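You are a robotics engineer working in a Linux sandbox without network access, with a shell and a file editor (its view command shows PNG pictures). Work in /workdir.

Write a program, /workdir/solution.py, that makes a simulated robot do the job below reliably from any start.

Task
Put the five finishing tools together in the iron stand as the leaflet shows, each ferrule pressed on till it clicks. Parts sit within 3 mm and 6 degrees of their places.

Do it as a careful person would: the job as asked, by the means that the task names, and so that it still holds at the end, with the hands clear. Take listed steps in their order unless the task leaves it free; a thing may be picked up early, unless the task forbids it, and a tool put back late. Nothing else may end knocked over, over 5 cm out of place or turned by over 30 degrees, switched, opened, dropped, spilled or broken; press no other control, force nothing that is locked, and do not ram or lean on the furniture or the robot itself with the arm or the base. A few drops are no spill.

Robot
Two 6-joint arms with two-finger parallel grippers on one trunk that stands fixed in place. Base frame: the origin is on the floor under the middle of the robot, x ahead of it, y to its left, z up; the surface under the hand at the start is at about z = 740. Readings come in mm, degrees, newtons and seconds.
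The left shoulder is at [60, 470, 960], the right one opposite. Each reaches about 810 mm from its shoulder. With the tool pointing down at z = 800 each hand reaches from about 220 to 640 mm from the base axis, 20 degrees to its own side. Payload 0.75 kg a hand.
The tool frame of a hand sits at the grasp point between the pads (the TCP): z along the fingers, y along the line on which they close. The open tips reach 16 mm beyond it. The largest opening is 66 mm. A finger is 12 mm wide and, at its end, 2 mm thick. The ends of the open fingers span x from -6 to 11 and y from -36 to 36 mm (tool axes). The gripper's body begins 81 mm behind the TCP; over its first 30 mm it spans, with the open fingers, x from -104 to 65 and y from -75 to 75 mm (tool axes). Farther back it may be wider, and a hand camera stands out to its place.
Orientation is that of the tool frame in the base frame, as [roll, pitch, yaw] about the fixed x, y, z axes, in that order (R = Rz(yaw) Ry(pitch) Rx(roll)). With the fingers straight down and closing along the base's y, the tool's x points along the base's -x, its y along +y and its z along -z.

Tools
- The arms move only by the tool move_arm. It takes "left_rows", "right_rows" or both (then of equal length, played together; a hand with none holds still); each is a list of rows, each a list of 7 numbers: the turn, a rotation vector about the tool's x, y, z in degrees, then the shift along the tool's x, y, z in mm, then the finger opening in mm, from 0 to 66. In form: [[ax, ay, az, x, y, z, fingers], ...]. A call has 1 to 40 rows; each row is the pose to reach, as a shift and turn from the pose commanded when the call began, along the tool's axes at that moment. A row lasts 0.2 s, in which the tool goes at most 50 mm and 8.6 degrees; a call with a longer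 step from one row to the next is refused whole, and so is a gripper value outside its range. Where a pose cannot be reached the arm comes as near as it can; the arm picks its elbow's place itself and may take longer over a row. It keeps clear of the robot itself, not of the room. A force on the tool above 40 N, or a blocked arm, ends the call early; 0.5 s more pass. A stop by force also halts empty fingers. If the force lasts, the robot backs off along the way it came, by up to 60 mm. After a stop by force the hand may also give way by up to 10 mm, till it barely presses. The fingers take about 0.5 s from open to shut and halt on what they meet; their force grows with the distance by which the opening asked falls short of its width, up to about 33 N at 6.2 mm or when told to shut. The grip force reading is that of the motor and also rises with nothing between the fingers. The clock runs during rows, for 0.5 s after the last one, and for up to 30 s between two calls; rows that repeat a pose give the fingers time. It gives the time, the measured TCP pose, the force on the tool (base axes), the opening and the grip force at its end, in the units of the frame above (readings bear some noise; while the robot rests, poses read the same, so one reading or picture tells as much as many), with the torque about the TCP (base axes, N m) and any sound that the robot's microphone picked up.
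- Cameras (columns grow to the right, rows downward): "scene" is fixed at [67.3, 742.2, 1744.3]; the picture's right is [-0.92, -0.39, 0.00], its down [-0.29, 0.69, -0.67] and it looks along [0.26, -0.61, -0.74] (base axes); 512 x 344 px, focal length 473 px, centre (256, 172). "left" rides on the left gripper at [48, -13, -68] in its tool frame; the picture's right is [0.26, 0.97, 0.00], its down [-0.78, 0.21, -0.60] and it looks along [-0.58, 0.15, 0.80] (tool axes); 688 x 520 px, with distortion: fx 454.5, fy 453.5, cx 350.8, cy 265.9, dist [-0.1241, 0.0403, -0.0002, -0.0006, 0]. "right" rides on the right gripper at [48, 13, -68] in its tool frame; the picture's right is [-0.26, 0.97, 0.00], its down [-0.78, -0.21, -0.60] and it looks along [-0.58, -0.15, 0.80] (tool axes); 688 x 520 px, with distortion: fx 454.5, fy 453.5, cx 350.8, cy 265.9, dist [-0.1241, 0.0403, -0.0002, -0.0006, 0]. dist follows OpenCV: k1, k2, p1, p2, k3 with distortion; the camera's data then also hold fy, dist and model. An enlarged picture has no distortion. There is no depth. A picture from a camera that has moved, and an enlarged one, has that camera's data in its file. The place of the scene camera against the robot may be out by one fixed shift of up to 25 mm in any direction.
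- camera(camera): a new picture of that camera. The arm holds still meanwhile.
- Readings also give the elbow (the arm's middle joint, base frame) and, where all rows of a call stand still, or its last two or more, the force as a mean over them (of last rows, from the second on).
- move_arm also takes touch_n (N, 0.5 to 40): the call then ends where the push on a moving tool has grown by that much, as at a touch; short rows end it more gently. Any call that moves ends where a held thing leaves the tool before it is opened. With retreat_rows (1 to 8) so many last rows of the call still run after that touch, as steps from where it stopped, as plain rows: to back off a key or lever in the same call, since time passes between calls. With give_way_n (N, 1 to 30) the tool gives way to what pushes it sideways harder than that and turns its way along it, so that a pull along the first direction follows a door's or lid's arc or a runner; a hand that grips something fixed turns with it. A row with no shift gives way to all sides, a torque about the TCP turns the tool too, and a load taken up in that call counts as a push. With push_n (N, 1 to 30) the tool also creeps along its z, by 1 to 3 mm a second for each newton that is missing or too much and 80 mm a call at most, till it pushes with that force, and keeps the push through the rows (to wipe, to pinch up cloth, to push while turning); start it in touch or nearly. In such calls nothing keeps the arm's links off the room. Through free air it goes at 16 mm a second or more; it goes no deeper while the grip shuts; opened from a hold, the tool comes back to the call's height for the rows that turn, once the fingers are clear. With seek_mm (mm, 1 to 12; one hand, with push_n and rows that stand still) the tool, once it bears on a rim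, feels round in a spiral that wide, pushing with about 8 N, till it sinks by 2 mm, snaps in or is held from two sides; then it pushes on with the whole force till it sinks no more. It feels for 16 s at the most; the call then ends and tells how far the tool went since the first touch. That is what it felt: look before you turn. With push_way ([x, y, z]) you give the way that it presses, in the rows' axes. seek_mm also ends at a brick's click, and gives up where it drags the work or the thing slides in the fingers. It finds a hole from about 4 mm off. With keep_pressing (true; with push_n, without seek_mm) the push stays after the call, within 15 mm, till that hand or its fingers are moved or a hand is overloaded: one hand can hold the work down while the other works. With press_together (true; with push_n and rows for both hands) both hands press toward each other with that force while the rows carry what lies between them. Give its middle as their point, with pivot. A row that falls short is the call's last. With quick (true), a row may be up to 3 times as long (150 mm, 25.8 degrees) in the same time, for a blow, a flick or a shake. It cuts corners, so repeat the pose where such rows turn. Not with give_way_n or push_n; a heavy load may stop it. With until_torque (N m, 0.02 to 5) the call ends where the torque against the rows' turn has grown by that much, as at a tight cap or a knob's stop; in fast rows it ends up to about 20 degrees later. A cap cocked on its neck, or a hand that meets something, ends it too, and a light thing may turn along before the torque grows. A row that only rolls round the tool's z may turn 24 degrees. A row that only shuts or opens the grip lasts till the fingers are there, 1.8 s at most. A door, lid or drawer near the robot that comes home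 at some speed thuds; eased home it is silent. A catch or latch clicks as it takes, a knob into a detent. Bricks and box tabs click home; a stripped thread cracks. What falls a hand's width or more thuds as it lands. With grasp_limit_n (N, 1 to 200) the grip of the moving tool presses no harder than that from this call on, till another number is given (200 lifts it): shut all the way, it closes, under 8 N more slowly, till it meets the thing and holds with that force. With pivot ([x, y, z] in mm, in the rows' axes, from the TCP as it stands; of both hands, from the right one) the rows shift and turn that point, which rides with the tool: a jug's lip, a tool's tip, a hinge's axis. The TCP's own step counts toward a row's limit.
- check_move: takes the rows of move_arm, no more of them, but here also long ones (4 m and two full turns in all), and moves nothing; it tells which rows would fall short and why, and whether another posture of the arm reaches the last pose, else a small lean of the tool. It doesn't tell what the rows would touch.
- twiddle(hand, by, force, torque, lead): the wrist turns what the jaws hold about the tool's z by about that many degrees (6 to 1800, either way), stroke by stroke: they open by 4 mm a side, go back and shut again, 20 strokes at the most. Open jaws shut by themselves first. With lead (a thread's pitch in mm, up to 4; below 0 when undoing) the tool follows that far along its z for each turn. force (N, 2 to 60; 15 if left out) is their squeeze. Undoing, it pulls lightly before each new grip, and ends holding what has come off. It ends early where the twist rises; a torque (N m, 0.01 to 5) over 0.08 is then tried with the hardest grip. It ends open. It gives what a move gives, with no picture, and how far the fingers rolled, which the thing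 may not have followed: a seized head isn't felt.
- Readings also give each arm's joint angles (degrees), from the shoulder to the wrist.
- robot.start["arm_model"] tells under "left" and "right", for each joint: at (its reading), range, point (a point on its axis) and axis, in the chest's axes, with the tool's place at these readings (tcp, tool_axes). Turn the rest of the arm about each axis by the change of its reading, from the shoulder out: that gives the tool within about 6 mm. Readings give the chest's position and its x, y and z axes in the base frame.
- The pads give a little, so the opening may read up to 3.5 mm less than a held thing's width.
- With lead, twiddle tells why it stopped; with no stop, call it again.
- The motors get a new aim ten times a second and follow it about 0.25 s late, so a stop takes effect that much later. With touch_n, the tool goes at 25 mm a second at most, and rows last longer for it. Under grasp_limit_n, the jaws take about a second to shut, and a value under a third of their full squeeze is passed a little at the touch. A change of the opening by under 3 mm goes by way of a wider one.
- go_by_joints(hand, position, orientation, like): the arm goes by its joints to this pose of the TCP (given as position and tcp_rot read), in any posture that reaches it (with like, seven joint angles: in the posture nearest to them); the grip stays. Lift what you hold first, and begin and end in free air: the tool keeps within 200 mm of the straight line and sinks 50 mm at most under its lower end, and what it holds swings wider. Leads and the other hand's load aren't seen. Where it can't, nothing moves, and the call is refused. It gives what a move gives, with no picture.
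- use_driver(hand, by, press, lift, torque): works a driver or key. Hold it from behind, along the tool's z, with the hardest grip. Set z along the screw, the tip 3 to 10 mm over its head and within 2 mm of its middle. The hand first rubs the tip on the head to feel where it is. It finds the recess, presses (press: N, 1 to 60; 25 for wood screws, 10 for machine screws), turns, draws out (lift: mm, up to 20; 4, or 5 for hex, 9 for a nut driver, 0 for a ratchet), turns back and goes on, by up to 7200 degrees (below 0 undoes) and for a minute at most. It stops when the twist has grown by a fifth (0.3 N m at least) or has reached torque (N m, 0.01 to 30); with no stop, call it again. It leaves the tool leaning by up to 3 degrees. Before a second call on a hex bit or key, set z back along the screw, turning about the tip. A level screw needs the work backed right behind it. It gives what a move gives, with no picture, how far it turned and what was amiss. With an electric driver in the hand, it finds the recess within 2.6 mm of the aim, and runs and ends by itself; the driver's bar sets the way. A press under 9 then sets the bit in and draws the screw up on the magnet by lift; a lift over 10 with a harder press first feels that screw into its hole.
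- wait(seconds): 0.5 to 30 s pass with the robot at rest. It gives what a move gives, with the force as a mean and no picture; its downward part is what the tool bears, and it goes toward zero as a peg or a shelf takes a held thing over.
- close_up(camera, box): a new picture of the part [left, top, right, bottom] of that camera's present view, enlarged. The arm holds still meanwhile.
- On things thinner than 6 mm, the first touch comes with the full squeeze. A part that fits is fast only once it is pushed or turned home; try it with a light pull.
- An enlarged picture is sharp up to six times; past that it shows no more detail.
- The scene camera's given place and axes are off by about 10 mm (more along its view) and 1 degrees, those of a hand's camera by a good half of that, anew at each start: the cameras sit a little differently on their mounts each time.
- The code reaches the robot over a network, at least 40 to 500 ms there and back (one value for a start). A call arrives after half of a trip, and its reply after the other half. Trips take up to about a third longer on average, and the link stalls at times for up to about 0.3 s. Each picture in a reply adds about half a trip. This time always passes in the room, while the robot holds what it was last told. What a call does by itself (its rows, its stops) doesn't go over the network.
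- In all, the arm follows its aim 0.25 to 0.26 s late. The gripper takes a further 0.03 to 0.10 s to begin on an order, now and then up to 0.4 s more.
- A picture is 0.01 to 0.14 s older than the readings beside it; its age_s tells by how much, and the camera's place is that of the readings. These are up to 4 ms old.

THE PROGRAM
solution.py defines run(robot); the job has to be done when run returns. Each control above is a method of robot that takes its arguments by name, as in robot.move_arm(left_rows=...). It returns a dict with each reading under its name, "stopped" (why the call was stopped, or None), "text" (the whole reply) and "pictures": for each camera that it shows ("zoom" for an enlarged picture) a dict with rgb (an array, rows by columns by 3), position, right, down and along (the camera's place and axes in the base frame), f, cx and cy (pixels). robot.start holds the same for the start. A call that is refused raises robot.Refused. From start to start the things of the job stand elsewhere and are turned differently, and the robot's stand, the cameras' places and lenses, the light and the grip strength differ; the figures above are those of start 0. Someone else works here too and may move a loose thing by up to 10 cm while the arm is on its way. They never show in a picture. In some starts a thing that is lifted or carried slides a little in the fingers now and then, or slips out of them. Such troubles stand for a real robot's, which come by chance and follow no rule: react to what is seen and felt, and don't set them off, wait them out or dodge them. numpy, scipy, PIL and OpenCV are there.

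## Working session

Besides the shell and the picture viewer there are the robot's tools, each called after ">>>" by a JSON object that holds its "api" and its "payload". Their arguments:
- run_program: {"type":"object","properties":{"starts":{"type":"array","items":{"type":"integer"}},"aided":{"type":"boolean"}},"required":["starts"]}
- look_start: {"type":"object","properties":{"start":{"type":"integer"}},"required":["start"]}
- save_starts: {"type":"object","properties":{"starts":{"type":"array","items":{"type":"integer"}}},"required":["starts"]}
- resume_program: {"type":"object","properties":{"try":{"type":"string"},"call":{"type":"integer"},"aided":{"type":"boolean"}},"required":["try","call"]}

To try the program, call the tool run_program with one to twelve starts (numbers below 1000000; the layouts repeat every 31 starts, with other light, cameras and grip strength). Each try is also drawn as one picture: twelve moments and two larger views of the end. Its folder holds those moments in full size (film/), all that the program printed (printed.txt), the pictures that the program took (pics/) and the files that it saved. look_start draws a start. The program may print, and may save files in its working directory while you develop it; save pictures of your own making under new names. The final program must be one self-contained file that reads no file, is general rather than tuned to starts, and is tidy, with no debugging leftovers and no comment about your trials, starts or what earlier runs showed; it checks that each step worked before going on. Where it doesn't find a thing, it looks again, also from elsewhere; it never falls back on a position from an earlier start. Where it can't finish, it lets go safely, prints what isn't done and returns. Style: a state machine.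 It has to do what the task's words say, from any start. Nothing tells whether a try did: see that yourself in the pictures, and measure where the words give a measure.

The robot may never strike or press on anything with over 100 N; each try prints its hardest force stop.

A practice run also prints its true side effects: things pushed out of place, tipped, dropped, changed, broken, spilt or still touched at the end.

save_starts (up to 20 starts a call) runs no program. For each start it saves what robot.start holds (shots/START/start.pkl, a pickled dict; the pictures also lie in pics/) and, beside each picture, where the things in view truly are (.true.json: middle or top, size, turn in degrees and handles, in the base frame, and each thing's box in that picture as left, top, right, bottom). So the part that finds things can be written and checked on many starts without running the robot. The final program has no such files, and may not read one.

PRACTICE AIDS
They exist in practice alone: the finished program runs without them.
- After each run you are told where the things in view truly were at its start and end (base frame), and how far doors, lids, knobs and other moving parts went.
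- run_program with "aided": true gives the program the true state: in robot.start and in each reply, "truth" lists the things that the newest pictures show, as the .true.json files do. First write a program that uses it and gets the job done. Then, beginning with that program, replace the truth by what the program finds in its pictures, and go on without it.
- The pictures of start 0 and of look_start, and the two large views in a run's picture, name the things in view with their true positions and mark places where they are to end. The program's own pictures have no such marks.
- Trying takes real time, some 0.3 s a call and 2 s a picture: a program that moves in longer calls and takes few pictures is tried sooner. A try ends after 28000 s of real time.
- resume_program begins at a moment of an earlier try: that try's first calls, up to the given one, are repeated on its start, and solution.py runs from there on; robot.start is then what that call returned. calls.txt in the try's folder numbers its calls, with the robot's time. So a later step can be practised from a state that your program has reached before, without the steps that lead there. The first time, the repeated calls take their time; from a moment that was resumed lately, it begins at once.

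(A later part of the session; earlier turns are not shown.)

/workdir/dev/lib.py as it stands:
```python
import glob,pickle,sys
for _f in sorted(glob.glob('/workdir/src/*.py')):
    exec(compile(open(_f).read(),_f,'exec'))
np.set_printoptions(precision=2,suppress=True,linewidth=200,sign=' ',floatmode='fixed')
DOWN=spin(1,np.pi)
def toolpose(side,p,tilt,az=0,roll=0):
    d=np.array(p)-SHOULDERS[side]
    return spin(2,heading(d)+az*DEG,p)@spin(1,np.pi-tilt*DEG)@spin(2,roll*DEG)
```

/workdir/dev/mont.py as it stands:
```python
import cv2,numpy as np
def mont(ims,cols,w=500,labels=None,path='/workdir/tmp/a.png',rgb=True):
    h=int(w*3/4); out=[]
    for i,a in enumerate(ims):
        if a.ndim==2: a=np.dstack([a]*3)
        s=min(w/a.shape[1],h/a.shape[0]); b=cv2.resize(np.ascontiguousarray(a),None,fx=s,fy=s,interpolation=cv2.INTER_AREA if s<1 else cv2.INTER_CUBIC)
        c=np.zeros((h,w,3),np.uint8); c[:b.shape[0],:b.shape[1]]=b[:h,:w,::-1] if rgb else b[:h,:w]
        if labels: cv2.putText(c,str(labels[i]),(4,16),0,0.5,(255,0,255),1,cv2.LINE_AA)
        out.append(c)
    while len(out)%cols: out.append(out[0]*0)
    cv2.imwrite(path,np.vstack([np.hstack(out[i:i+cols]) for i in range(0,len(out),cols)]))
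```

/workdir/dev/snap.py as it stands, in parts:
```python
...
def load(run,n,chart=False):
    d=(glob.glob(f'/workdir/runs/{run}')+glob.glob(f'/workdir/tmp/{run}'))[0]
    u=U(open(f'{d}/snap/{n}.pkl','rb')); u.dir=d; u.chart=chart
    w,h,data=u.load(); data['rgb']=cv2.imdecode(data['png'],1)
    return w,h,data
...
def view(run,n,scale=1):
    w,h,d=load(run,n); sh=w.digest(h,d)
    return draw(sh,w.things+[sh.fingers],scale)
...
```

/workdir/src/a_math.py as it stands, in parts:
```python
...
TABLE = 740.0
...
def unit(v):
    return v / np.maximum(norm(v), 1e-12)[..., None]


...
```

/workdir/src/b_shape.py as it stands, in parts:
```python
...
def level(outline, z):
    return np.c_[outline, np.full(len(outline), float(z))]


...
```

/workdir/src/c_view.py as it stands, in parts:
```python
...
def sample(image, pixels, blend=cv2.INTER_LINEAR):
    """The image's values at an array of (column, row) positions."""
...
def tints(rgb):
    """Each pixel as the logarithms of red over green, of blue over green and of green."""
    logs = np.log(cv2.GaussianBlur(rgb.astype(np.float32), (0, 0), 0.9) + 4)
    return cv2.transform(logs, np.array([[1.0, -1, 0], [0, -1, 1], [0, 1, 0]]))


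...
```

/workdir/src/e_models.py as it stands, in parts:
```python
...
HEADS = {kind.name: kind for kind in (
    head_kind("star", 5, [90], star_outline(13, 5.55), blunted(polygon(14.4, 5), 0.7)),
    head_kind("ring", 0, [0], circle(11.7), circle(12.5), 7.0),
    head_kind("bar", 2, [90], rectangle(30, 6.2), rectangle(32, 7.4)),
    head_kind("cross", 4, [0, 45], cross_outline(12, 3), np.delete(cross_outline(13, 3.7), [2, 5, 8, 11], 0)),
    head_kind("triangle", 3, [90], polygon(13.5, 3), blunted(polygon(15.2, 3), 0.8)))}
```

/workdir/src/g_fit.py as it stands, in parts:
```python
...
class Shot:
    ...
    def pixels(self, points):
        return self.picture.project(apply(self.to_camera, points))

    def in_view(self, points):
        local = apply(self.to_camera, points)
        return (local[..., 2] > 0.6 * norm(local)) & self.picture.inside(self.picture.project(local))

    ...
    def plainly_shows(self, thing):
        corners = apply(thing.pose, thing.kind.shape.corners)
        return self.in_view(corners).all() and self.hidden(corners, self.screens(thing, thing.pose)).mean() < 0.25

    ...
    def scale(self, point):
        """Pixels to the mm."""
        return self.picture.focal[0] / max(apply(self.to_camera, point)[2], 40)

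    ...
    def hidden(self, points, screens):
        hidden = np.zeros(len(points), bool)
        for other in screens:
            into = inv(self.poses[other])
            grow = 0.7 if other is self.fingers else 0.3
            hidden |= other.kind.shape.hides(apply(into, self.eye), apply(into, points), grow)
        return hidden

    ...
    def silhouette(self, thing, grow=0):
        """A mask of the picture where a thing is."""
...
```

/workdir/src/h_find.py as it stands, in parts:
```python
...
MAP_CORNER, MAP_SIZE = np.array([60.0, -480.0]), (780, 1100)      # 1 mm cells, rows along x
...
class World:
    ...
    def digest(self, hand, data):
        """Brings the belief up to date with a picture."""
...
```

View /workdir/tmp/b.png

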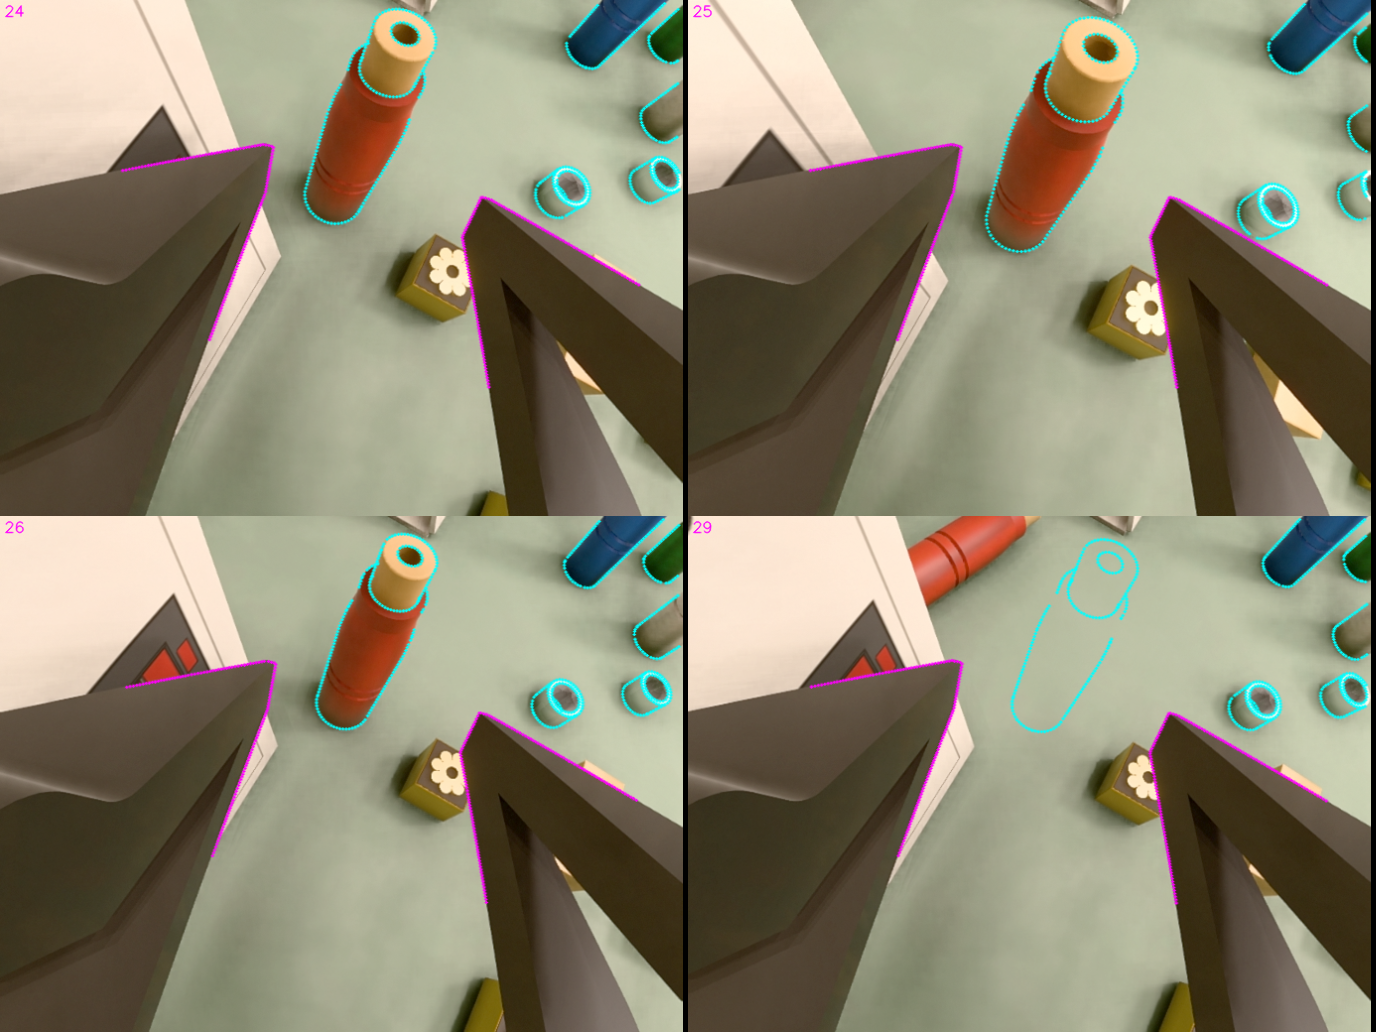

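View /workdir/tmp/a.png

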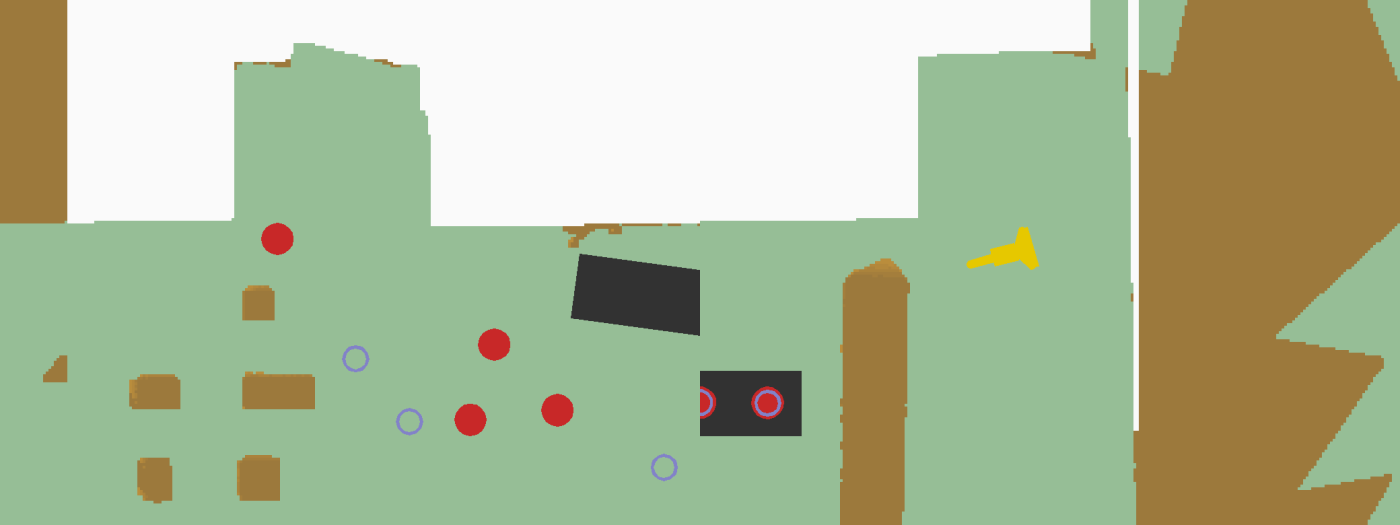

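```bash
cd /workdir; grep -E "new (bar|tria|star|ring|cross)|forget|ident (bar|tria)|SEARCH" runs/024_start32/log.txt | cut -c1-130 | head -50; echo; awk -F'[][ ]' '$2>=374 && $2<=440' runs/024_start42/log.txt | cut -c1-150 | grep -v "wide.*stan"
```

```text
[4 t8 c2]   new star [397.8 -40.8 748.9] tilt 79
[4 t8 c2]   new cross [575.2 -51.1 748.3] tilt 77
[19 t40 c13]   new star [339.0 104.0 748.9] tilt 79
[31 t64 c19]   new triangle [ 561.4 -215.2  750.4] tilt 88
[32 t64 c20]   ident triangle [ 559.8 -219.1  748.8] 1 | 2.2 1.6 1.9 1.9 4.1
[35 t68 c21]   ident triangle [ 560.2 -219.3  748.8] 2 | 4.9 3.7 3.5 4.6 9.2
[39 t77 c24] SEARCH ["the green tool's bar"]
[43 t88 c25]   ident triangle [ 560.7 -219.5  749.4] 2 | 4.9 3.7 3.5 4.6 9.2
[56 t117 c41]   new bar [496.1 440.4 762.6] tilt 30
[63 t130 c46]   ident triangle [ 560.6 -219.4  749.4] 2 | 4.9 3.7 3.5 4.6 9.2
[70 t141 c49]   forget triangle [ 560.6 -219.3  749.4]
[73 t153 c51]   new triangle [ 561.9 -215.9  750.4] tilt 88
[74 t153 c51]   ident bar [ 560.5 -218.7  747.9] 1 | 3.0 3.2 4.7 2.9 4.4
[152 t291 c82]   forget bar [ 560.4 -218.7  747.8]
[323 t516 c108]   new triangle [ 568.6 -218.7  750.4] tilt 88
[449 t686 c123]   forget triangle [ 559.9 -218.8  749.5]
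[458 t703 c124]   forget bar [489.3 441.9 762.7]
[574 t844 c146] SEARCH ["the green tool's bar", "the white tool's triangle"]
[583 t870 c157]   new bar [ 567.6 -147.9  762.6] tilt 30
[584 t870 c160]   ident bar [ 569.6 -142.2  762.4] 1 | -0.8 -1.8 3.2 0.4 -0.6
[601 t941 c204]   new triangle [547.7 340.2 764.3] tilt 30
[612 t975 c211]   new triangle [ 563.3 -222.9  750.4] tilt 88
[613 t975 c212]   ident triangle [ 559.2 -219.7  751.4] 1 | 2.9 2.0 1.9 0.3 4.9

[375 t664 c78] CHECK 
[377 t664 c78]  pic93 zoom l stan:0.96/0.0 whit^:0.87/2.8 ferr^:0.95/0.0
[377 t664 c78]   fault the white tool's ferrule None [ 0.5 -0.4  0.1] tilt 0.0
[377 t664 c78] CHOOSE 
[377 t664 c79] PICK bar[397.4 -49.9 746.4] left cost 6.3 lean 95 cant 0 slot
[379 t671 c80]  pic94 wide l bar:0.78/0.1 cros:0.74/0.5
[380 t671 c80]  pic95 zoom l bar:0.68/0.2
[380 t671 c81]   ident bar [397.3 -49.8 746.6] 2 | 6.0 2.9 8.8 2.4 6.3
[382 t676 c81]  pic96 wide l bar:0.82/0.1 cros:0.69/0.2
[386 t682 c81]   steer 0.9 3 [ 0.0  0.3 -0.1  1.3 -1.4  0.1]
[388 t685 c81]   width 11.1
[390 t689 c81] MISHAP pick_up the part slipped out
[390 t689 c81] RECOVER 
[390 t689 c81]   forget bar [396.6 -49.4 780.4]
[391 t690 c81] STOPPED stopped in row 1 (left hand): the held thing left the tool; the commanded pose is now the measured one
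[393 t693 c81] MISHAP recover the move was stopped
[393 t693 c81] RECOVER 
[399 t702 c81]  pic97 wide l cros:0.70/0.1 ring:0.76/0.0
[399 t702 c82] CHOOSE 
[399 t702 c82] SEARCH ["the green tool's bar"]
[401 t706 c83]  pic98 wide l tria:0.78/0.1 star:0.66/0.0 cros:0.70/0.1 ring:0.67/0.1
[401 t706 c83]   new star [388.2 -23.9 748.9] tilt 79
[402 t706 c84]  pic99 zoom l tria:0.83/0.8
[402 t706 c84]   ident triangle [508.1  33.2 749.4] 3 | 6.9 5.1 5.3 2.9 13.6
[403 t706 c84]  pic100 zoom l star:0.78/0.6 ring:0.75/0.3
[403 t706 c85]   ident ring [ 547.9 -135.1  747.4] 3 | 10.9 13.4 4.5 11.3 9.0
[404 t706 c85]  pic101 zoom l star:0.76/0.1 ring:0.72/0.1
[404 t706 c85]   ident star [ 564.4 -186.2  748.5] 3 | 12.6 6.2 1.7 6.2 1.6
[405 t706 c85]  pic102 zoom l cros:0.76/0.1
[405 t706 c86]   ident cross [ 424.5 -161.9  748.2] 3 | 8.9 8.4 6.1 13.4 4.6
[406 t706 c86]  pic103 zoom l 
[406 t706 c86]   ident bar [389.4 -20.6 746.1] 1 | 1.8 1.5 4.0 0.5 2.3
[406 t706 c86] CHOOSE 
[406 t706 c87] PICK bar[389.4 -20.6 746.1] left cost 4.7 lean 94 cant 0 slot
[408 t716 c87]  pic104 wide l tria:0.87/0.2 bar:0.77/1.6 cros:0.72/0.0
[409 t716 c88]  pic105 zoom l bar:0.63/0.7
[409 t716 c88]   ident bar [389.2 -20.1 748.1] 2 | 3.9 3.0 7.8 2.0 5.2
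[413 t723 c88]  pic106 wide l bar:0.76/0.3 cros:0.74/0.0
[417 t730 c89]   steer 0.7 3 [-0.1  0.7 -0.4  0.5 -0.1 -0.1]
[419 t732 c89]   width 11.3
[421 t736 c89] WEIGH_UP 
[422 t736 c89]  pic107 zoom l bar*:0.59/0.6
[422 t736 c89]   ident triangle [388.3 -16.5 773.6] 3 | 5.3 3.5 8.2 3.3 8.5
[422 t736 c89]   turn cost inf lean 100 cant 1 pinch at [ 0.1 -3.2 28.9]
[422 t736 c89] RELAY 
[422 t736 c90]   turn cost inf lean 100 cant 1 pinch at [ 0.1 -3.2 28.9]
[422 t736 c90]   set down [381.0   4.2 747.9]
[424 t739 c90]  pic108 wide l tria*:0.56/0.2 cros:0.73/0.0
[428 t745 c90]   press 4.0 went 1.2 [-1.2  1.7 -1.3  0.5  0.5  0.0] F [-1.3  0.4  3.3]
[429 t746 c90]   press 3.1 went 2.9 [ 0.7 -1.0  1.6 -0.2 -0.0  0.0] F [-8.0 13.3  2.8]
[435 t755 c90]  pic109 wide l tria:0.84/0.1 tria:0.68/0.9 cros:0.70/0.0
[435 t755 c91] CHOOSE 
[435 t755 c91] SEARCH ["the green tool's bar"]
[437 t760 c91]  pic110 wide l tria:0.86/0.0
```

```bash
cd /workdir; cat > /tmp/t.py <<'EOF'
import sys; sys.path.insert(0,'dev')
from snap import *
L=[('024_start42',n) for n in (95,103,107,109)]+[('024_start32',n) for n in (19,20)]
mont([view(*a) for a in L],3,600,L)
EOF
OMP_NUM_THREADS=1 python /tmp/t.py; grep -n "pic19\b\|pic20\b\|pic18\b\|pic21\b" runs/024_start32/log.txt | cut -c1-150
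```

```text
41:[32 t64 c19]  pic18 zoom r tria:0.69/2.4
43:[34 t68 c20]  pic19 wide r stan:0.86/0.7 red:0.76/0.6 tria:0.59/0.6 star:0.61/0.6 ferr:0.63/0.5 ferr:0.72/1.9 ferr:0.63/0.4
44:[35 t68 c21]  pic20 zoom r tria:0.82/0.1
46:[37 t74 c21]  pic21 wide r tria:0.70/0.4 ring:0.76/0.9 ferr:0.53/0.2 ferr:0.74/0.5
```

View /workdir/tmp/a.png

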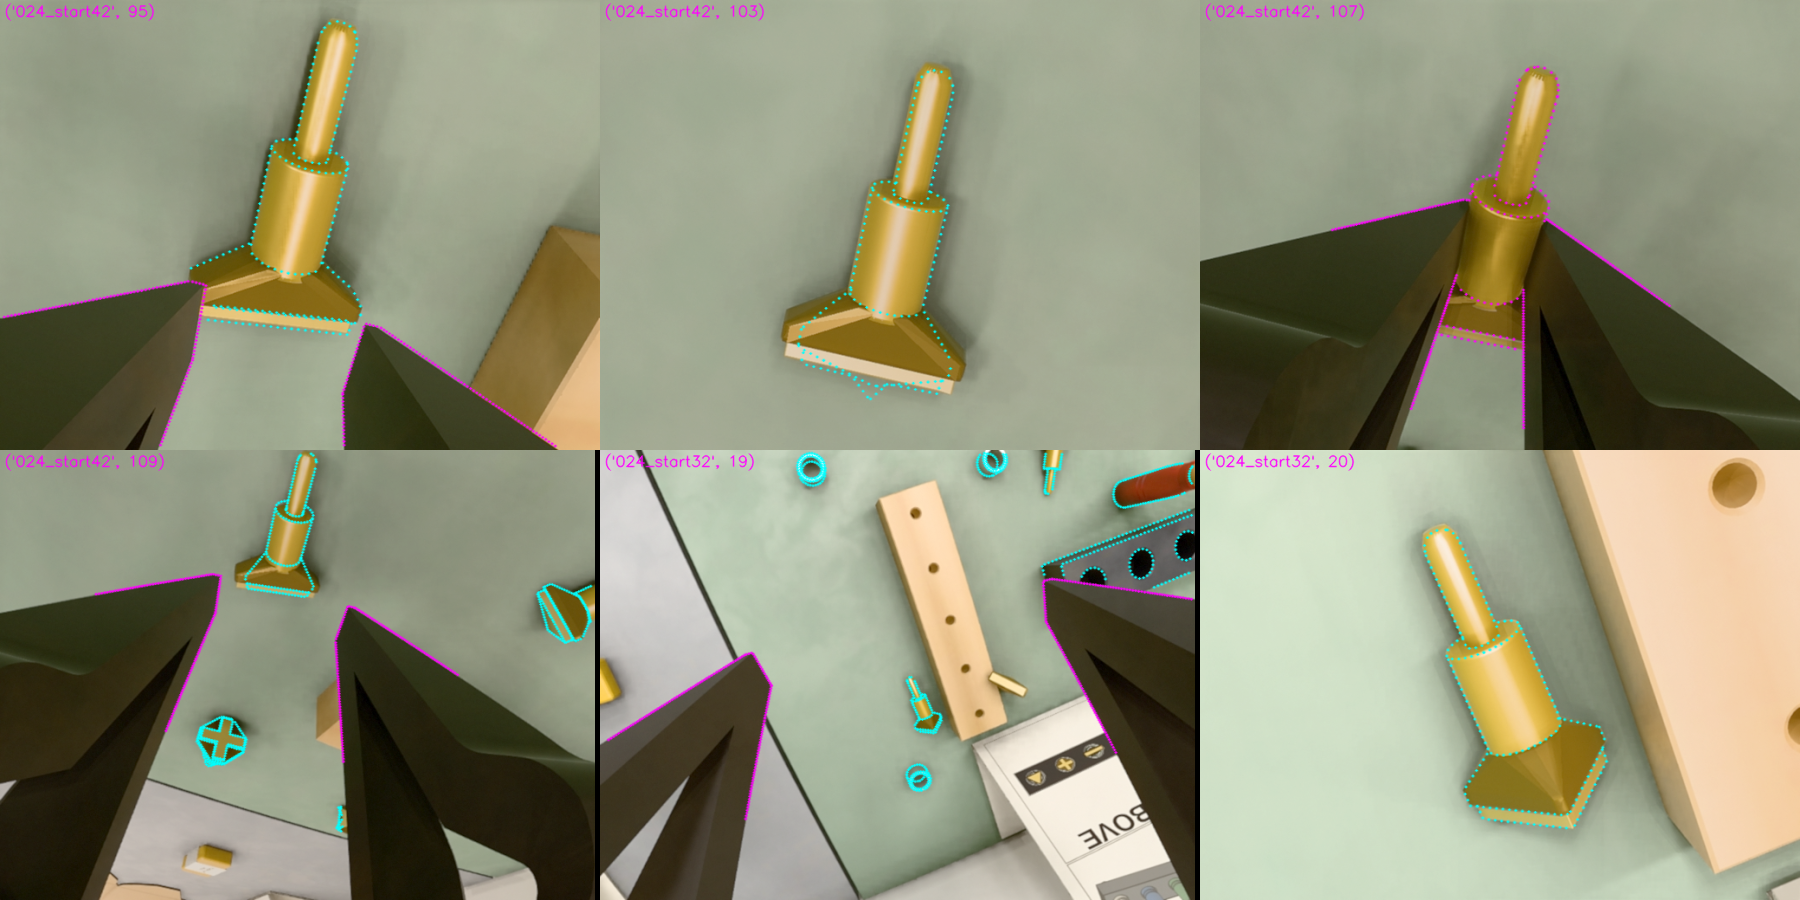

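```bash
cd /workdir; cat > /tmp/t.py <<'EOF'
import sys; sys.path.insert(0,'dev')
from snap import *
P=np.array([571,-141,762.]); ims=[]; L=[]
PAL=np.array([(255,0,255),(0,120,0),(255,0,0),(0,255,0),(0,0,255),(255,255,0),(255,255,255),(200,130,60),(30,30,30)],np.uint8)
for n in range(1,42):
    w,h,d=load('024_start32',n)
    if 'dist' not in d: continue
    sh=w.digest(h,d)
    if not sh.in_view(P) or sh.hidden(P[None],[sh.fingers])[0]: continue
    u=sh.pixels(P); r=45*sh.scale(P); M=np.array([[1,0,0],[0,1,0.]])*150/r; M[:,2]=[200,150]-u*150/r
    ims+=[cv2.warpAffine(sh.picture.rgb,M,(400,300),flags=cv2.INTER_CUBIC),cv2.warpAffine(PAL[sh.paints],M,(400,300),flags=cv2.INTER_NEAREST)]; L+=[f'{n}{h.side[0]} s{sh.scale(P):.1f}',str(unit(P-sh.eye))]
mont(ims,8,230,L)
EOF
OMP_NUM_THREADS=1 python /tmp/t.py
```

```text
(no output)
```

View /workdir/tmp/a.png

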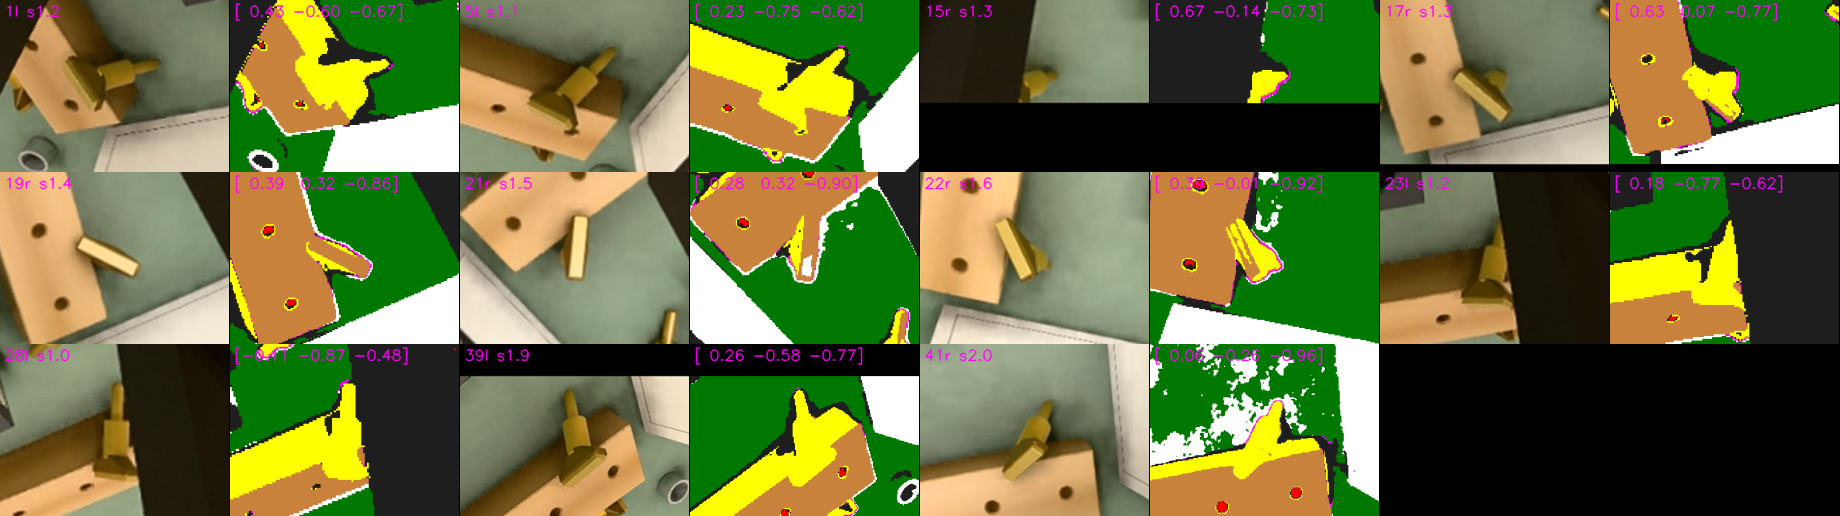

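```bash
cd /workdir; cat > /tmp/t.py <<'EOF'
import sys; sys.path.insert(0,'dev')
from snap import *
ims=[];L=[];ALL={}
for s in (32,33,35,38,42,48,49,50,54,58):
    run=f'024_start{s}'; W=load(run,22,True)[0]; c=(W.chart.clutter>=24)&(W.chart.clutter<40); c[:,:190]=0; c[:,800:]=0
    n,lab,st,_=cv2.connectedComponentsWithStats(c.astype(np.uint8)); k=1+st[1:,4].argmax(); blk=cv2.erode((lab==k).astype(np.uint8),np.ones((7,7)))
    B=np.argwhere(blk)[::5]+MAP_CORNER; A=[];Wd=[];Y=[]
    for n in range(3,24):
        w,h,d=load(run,n)
        sh=w.digest(h,d); T=tints(sh.picture.rgb)-h.table_tint; fing=sh.silhouette(sh.fingers,5)
        for t,f in sh.fits.items():
            if f and (t.kind.name in HEADS or t.colour=='yellow') and sh.plainly_shows(t):
                m=cv2.erode(sh.silhouette(t).view(np.uint8),np.ones((3,3))).view(bool)&~fing; v=T[m]; (Y if t.colour else A).append(v[::len(v)//200+1])
        if 'dist' in d:
          for z in (3,10,17,24):
            X=level(B,TABLE+z); X=X[sh.in_view(X)]; X=X[~sh.hidden(X,sh.poses)]; Wd.append(sample(T.astype(np.float32),sh.pixels(X)))
    im=np.zeros((300,400,3))
    for ch,V in enumerate((Wd,A,Y)):
        V=np.concatenate(V+[np.zeros((1,3))]); H=np.histogram2d(-V[:,1],V[:,0],(75,100),((0,1.8),(0,.8)))[0]; im[...,ch]=cv2.resize(np.clip(H/H.sum()*250,0,1)**.5*255,(400,300),interpolation=cv2.INTER_NEAREST); ALL[s,ch]=V
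    for a in np.arange(0,.8,.1): im[:,int(a*500)]+=50
    for b in np.arange(0,1.8,.3): im[int(b/1.8*300)]+=50
    ims.append(im.clip(0,255).astype(np.uint8)); L.append(s)
pickle.dump(ALL,open('tmp/tints.pkl','wb'))
mont(ims,5,380,L)
EOF
OMP_NUM_THREADS=1 python /tmp/t.py
```

```text
(no output)
```

View /workdir/tmp/a.png

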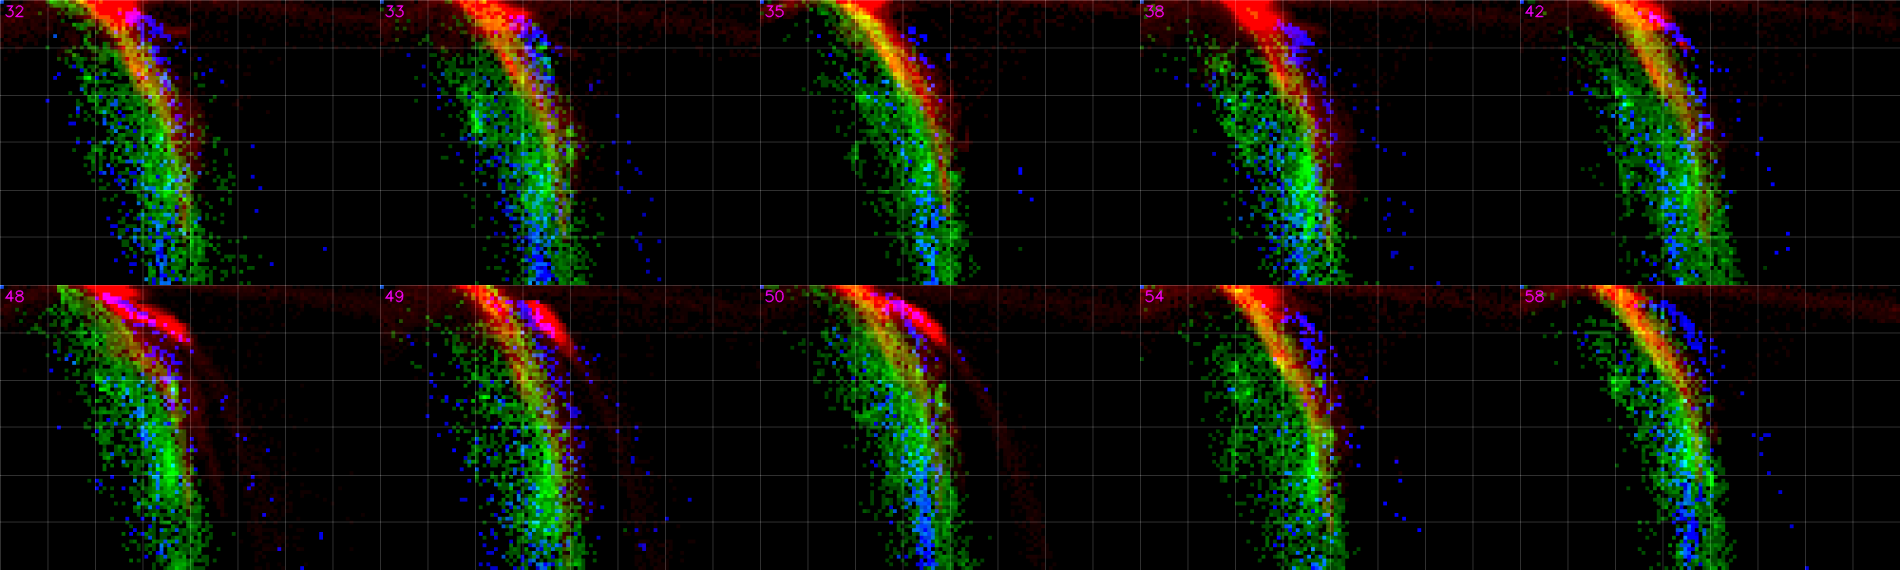

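```bash
cd /workdir; cat > /tmp/t.py <<'EOF'
import sys; sys.path.insert(0,'dev')
from snap import *
ALL=pickle.load(open('tmp/tints.pkl','rb')); ims=[];L=[]
for s in (32,33,35,38,42,48,49,50,54,58):
    im=np.zeros((300,400,3))
    for ch in (0,1):
        V=ALL[s,ch]; V=V[(V[:,0]>.17)&(V[:,0]<.6)]; H=np.histogram2d(-V[:,1],V[:,2],(75,100),((0,2.4),(-1.5,.5)))[0]; im[...,ch]=cv2.resize(np.clip(H/H.sum()*500,0,1)**.5*255,(400,300),interpolation=cv2.INTER_NEAREST)
    for a in np.arange(0,2,.25): im[:,int(a*200)]+=50
    for b in np.arange(0,2.4,.4): im[int(b/2.4*300)]+=50
    ims.append(im.clip(0,255).astype(np.uint8)); L.append(s)
mont(ims,5,380,L)
EOF
OMP_NUM_THREADS=1 python /tmp/t.py
```

```text
(no output)
```

View /workdir/tmp/a.png

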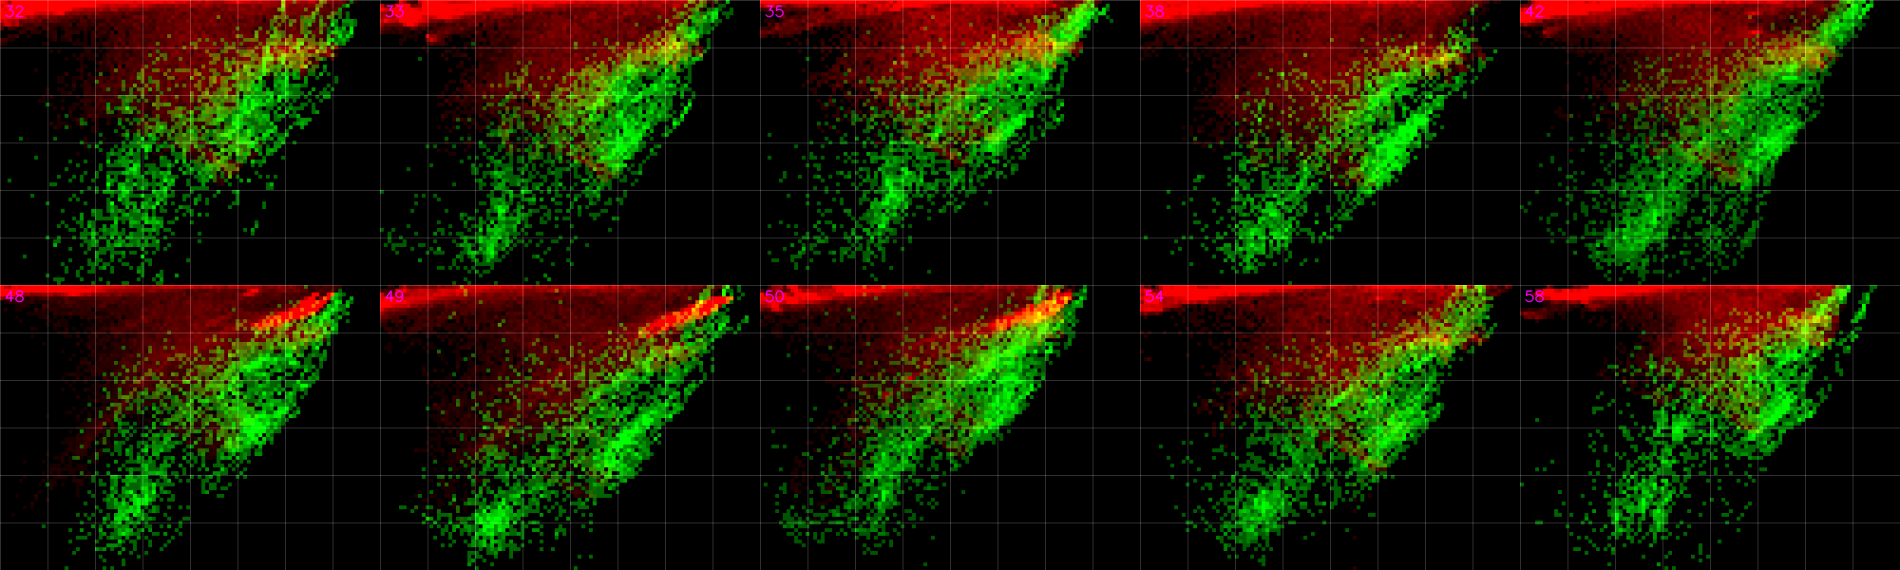

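```bash
cd /workdir; ls; wc -l src/*.py dev/*.py
```

```text
build.py
dev
pics
runs
shots
solution.py
src
start0
tmp
   108 src/a_math.py
    87 src/b_shape.py
   142 src/c_view.py
   161 src/d_arm.py
   184 src/e_models.py
   191 src/f_belief.py
   258 src/g_fit.py
   340 src/h_find.py
   249 src/i_plan.py
   292 src/j_skill.py
   414 src/k_job.py
    95 dev/ba.py
    73 dev/base.py
    25 dev/cal0.py
     8 dev/data.py
    84 dev/devlog.py
    41 dev/exp.py
    50 dev/feas.py
    22 dev/kin0.py
     8 dev/lib.py
   127 dev/mock.py
    11 dev/mont.py
    67 dev/refine.py
    16 dev/replay.py
    64 dev/shapes_p.py
    35 dev/snap.py
    36 dev/stats.py
     8 dev/t1.py
     7 dev/t2.py
    12 dev/t3.py
    45 dev/t_col.py
    33 dev/t_find.py
    27 dev/t_mos.py
    34 dev/t_track.py
    16 dev/top.py
  3370 total
```

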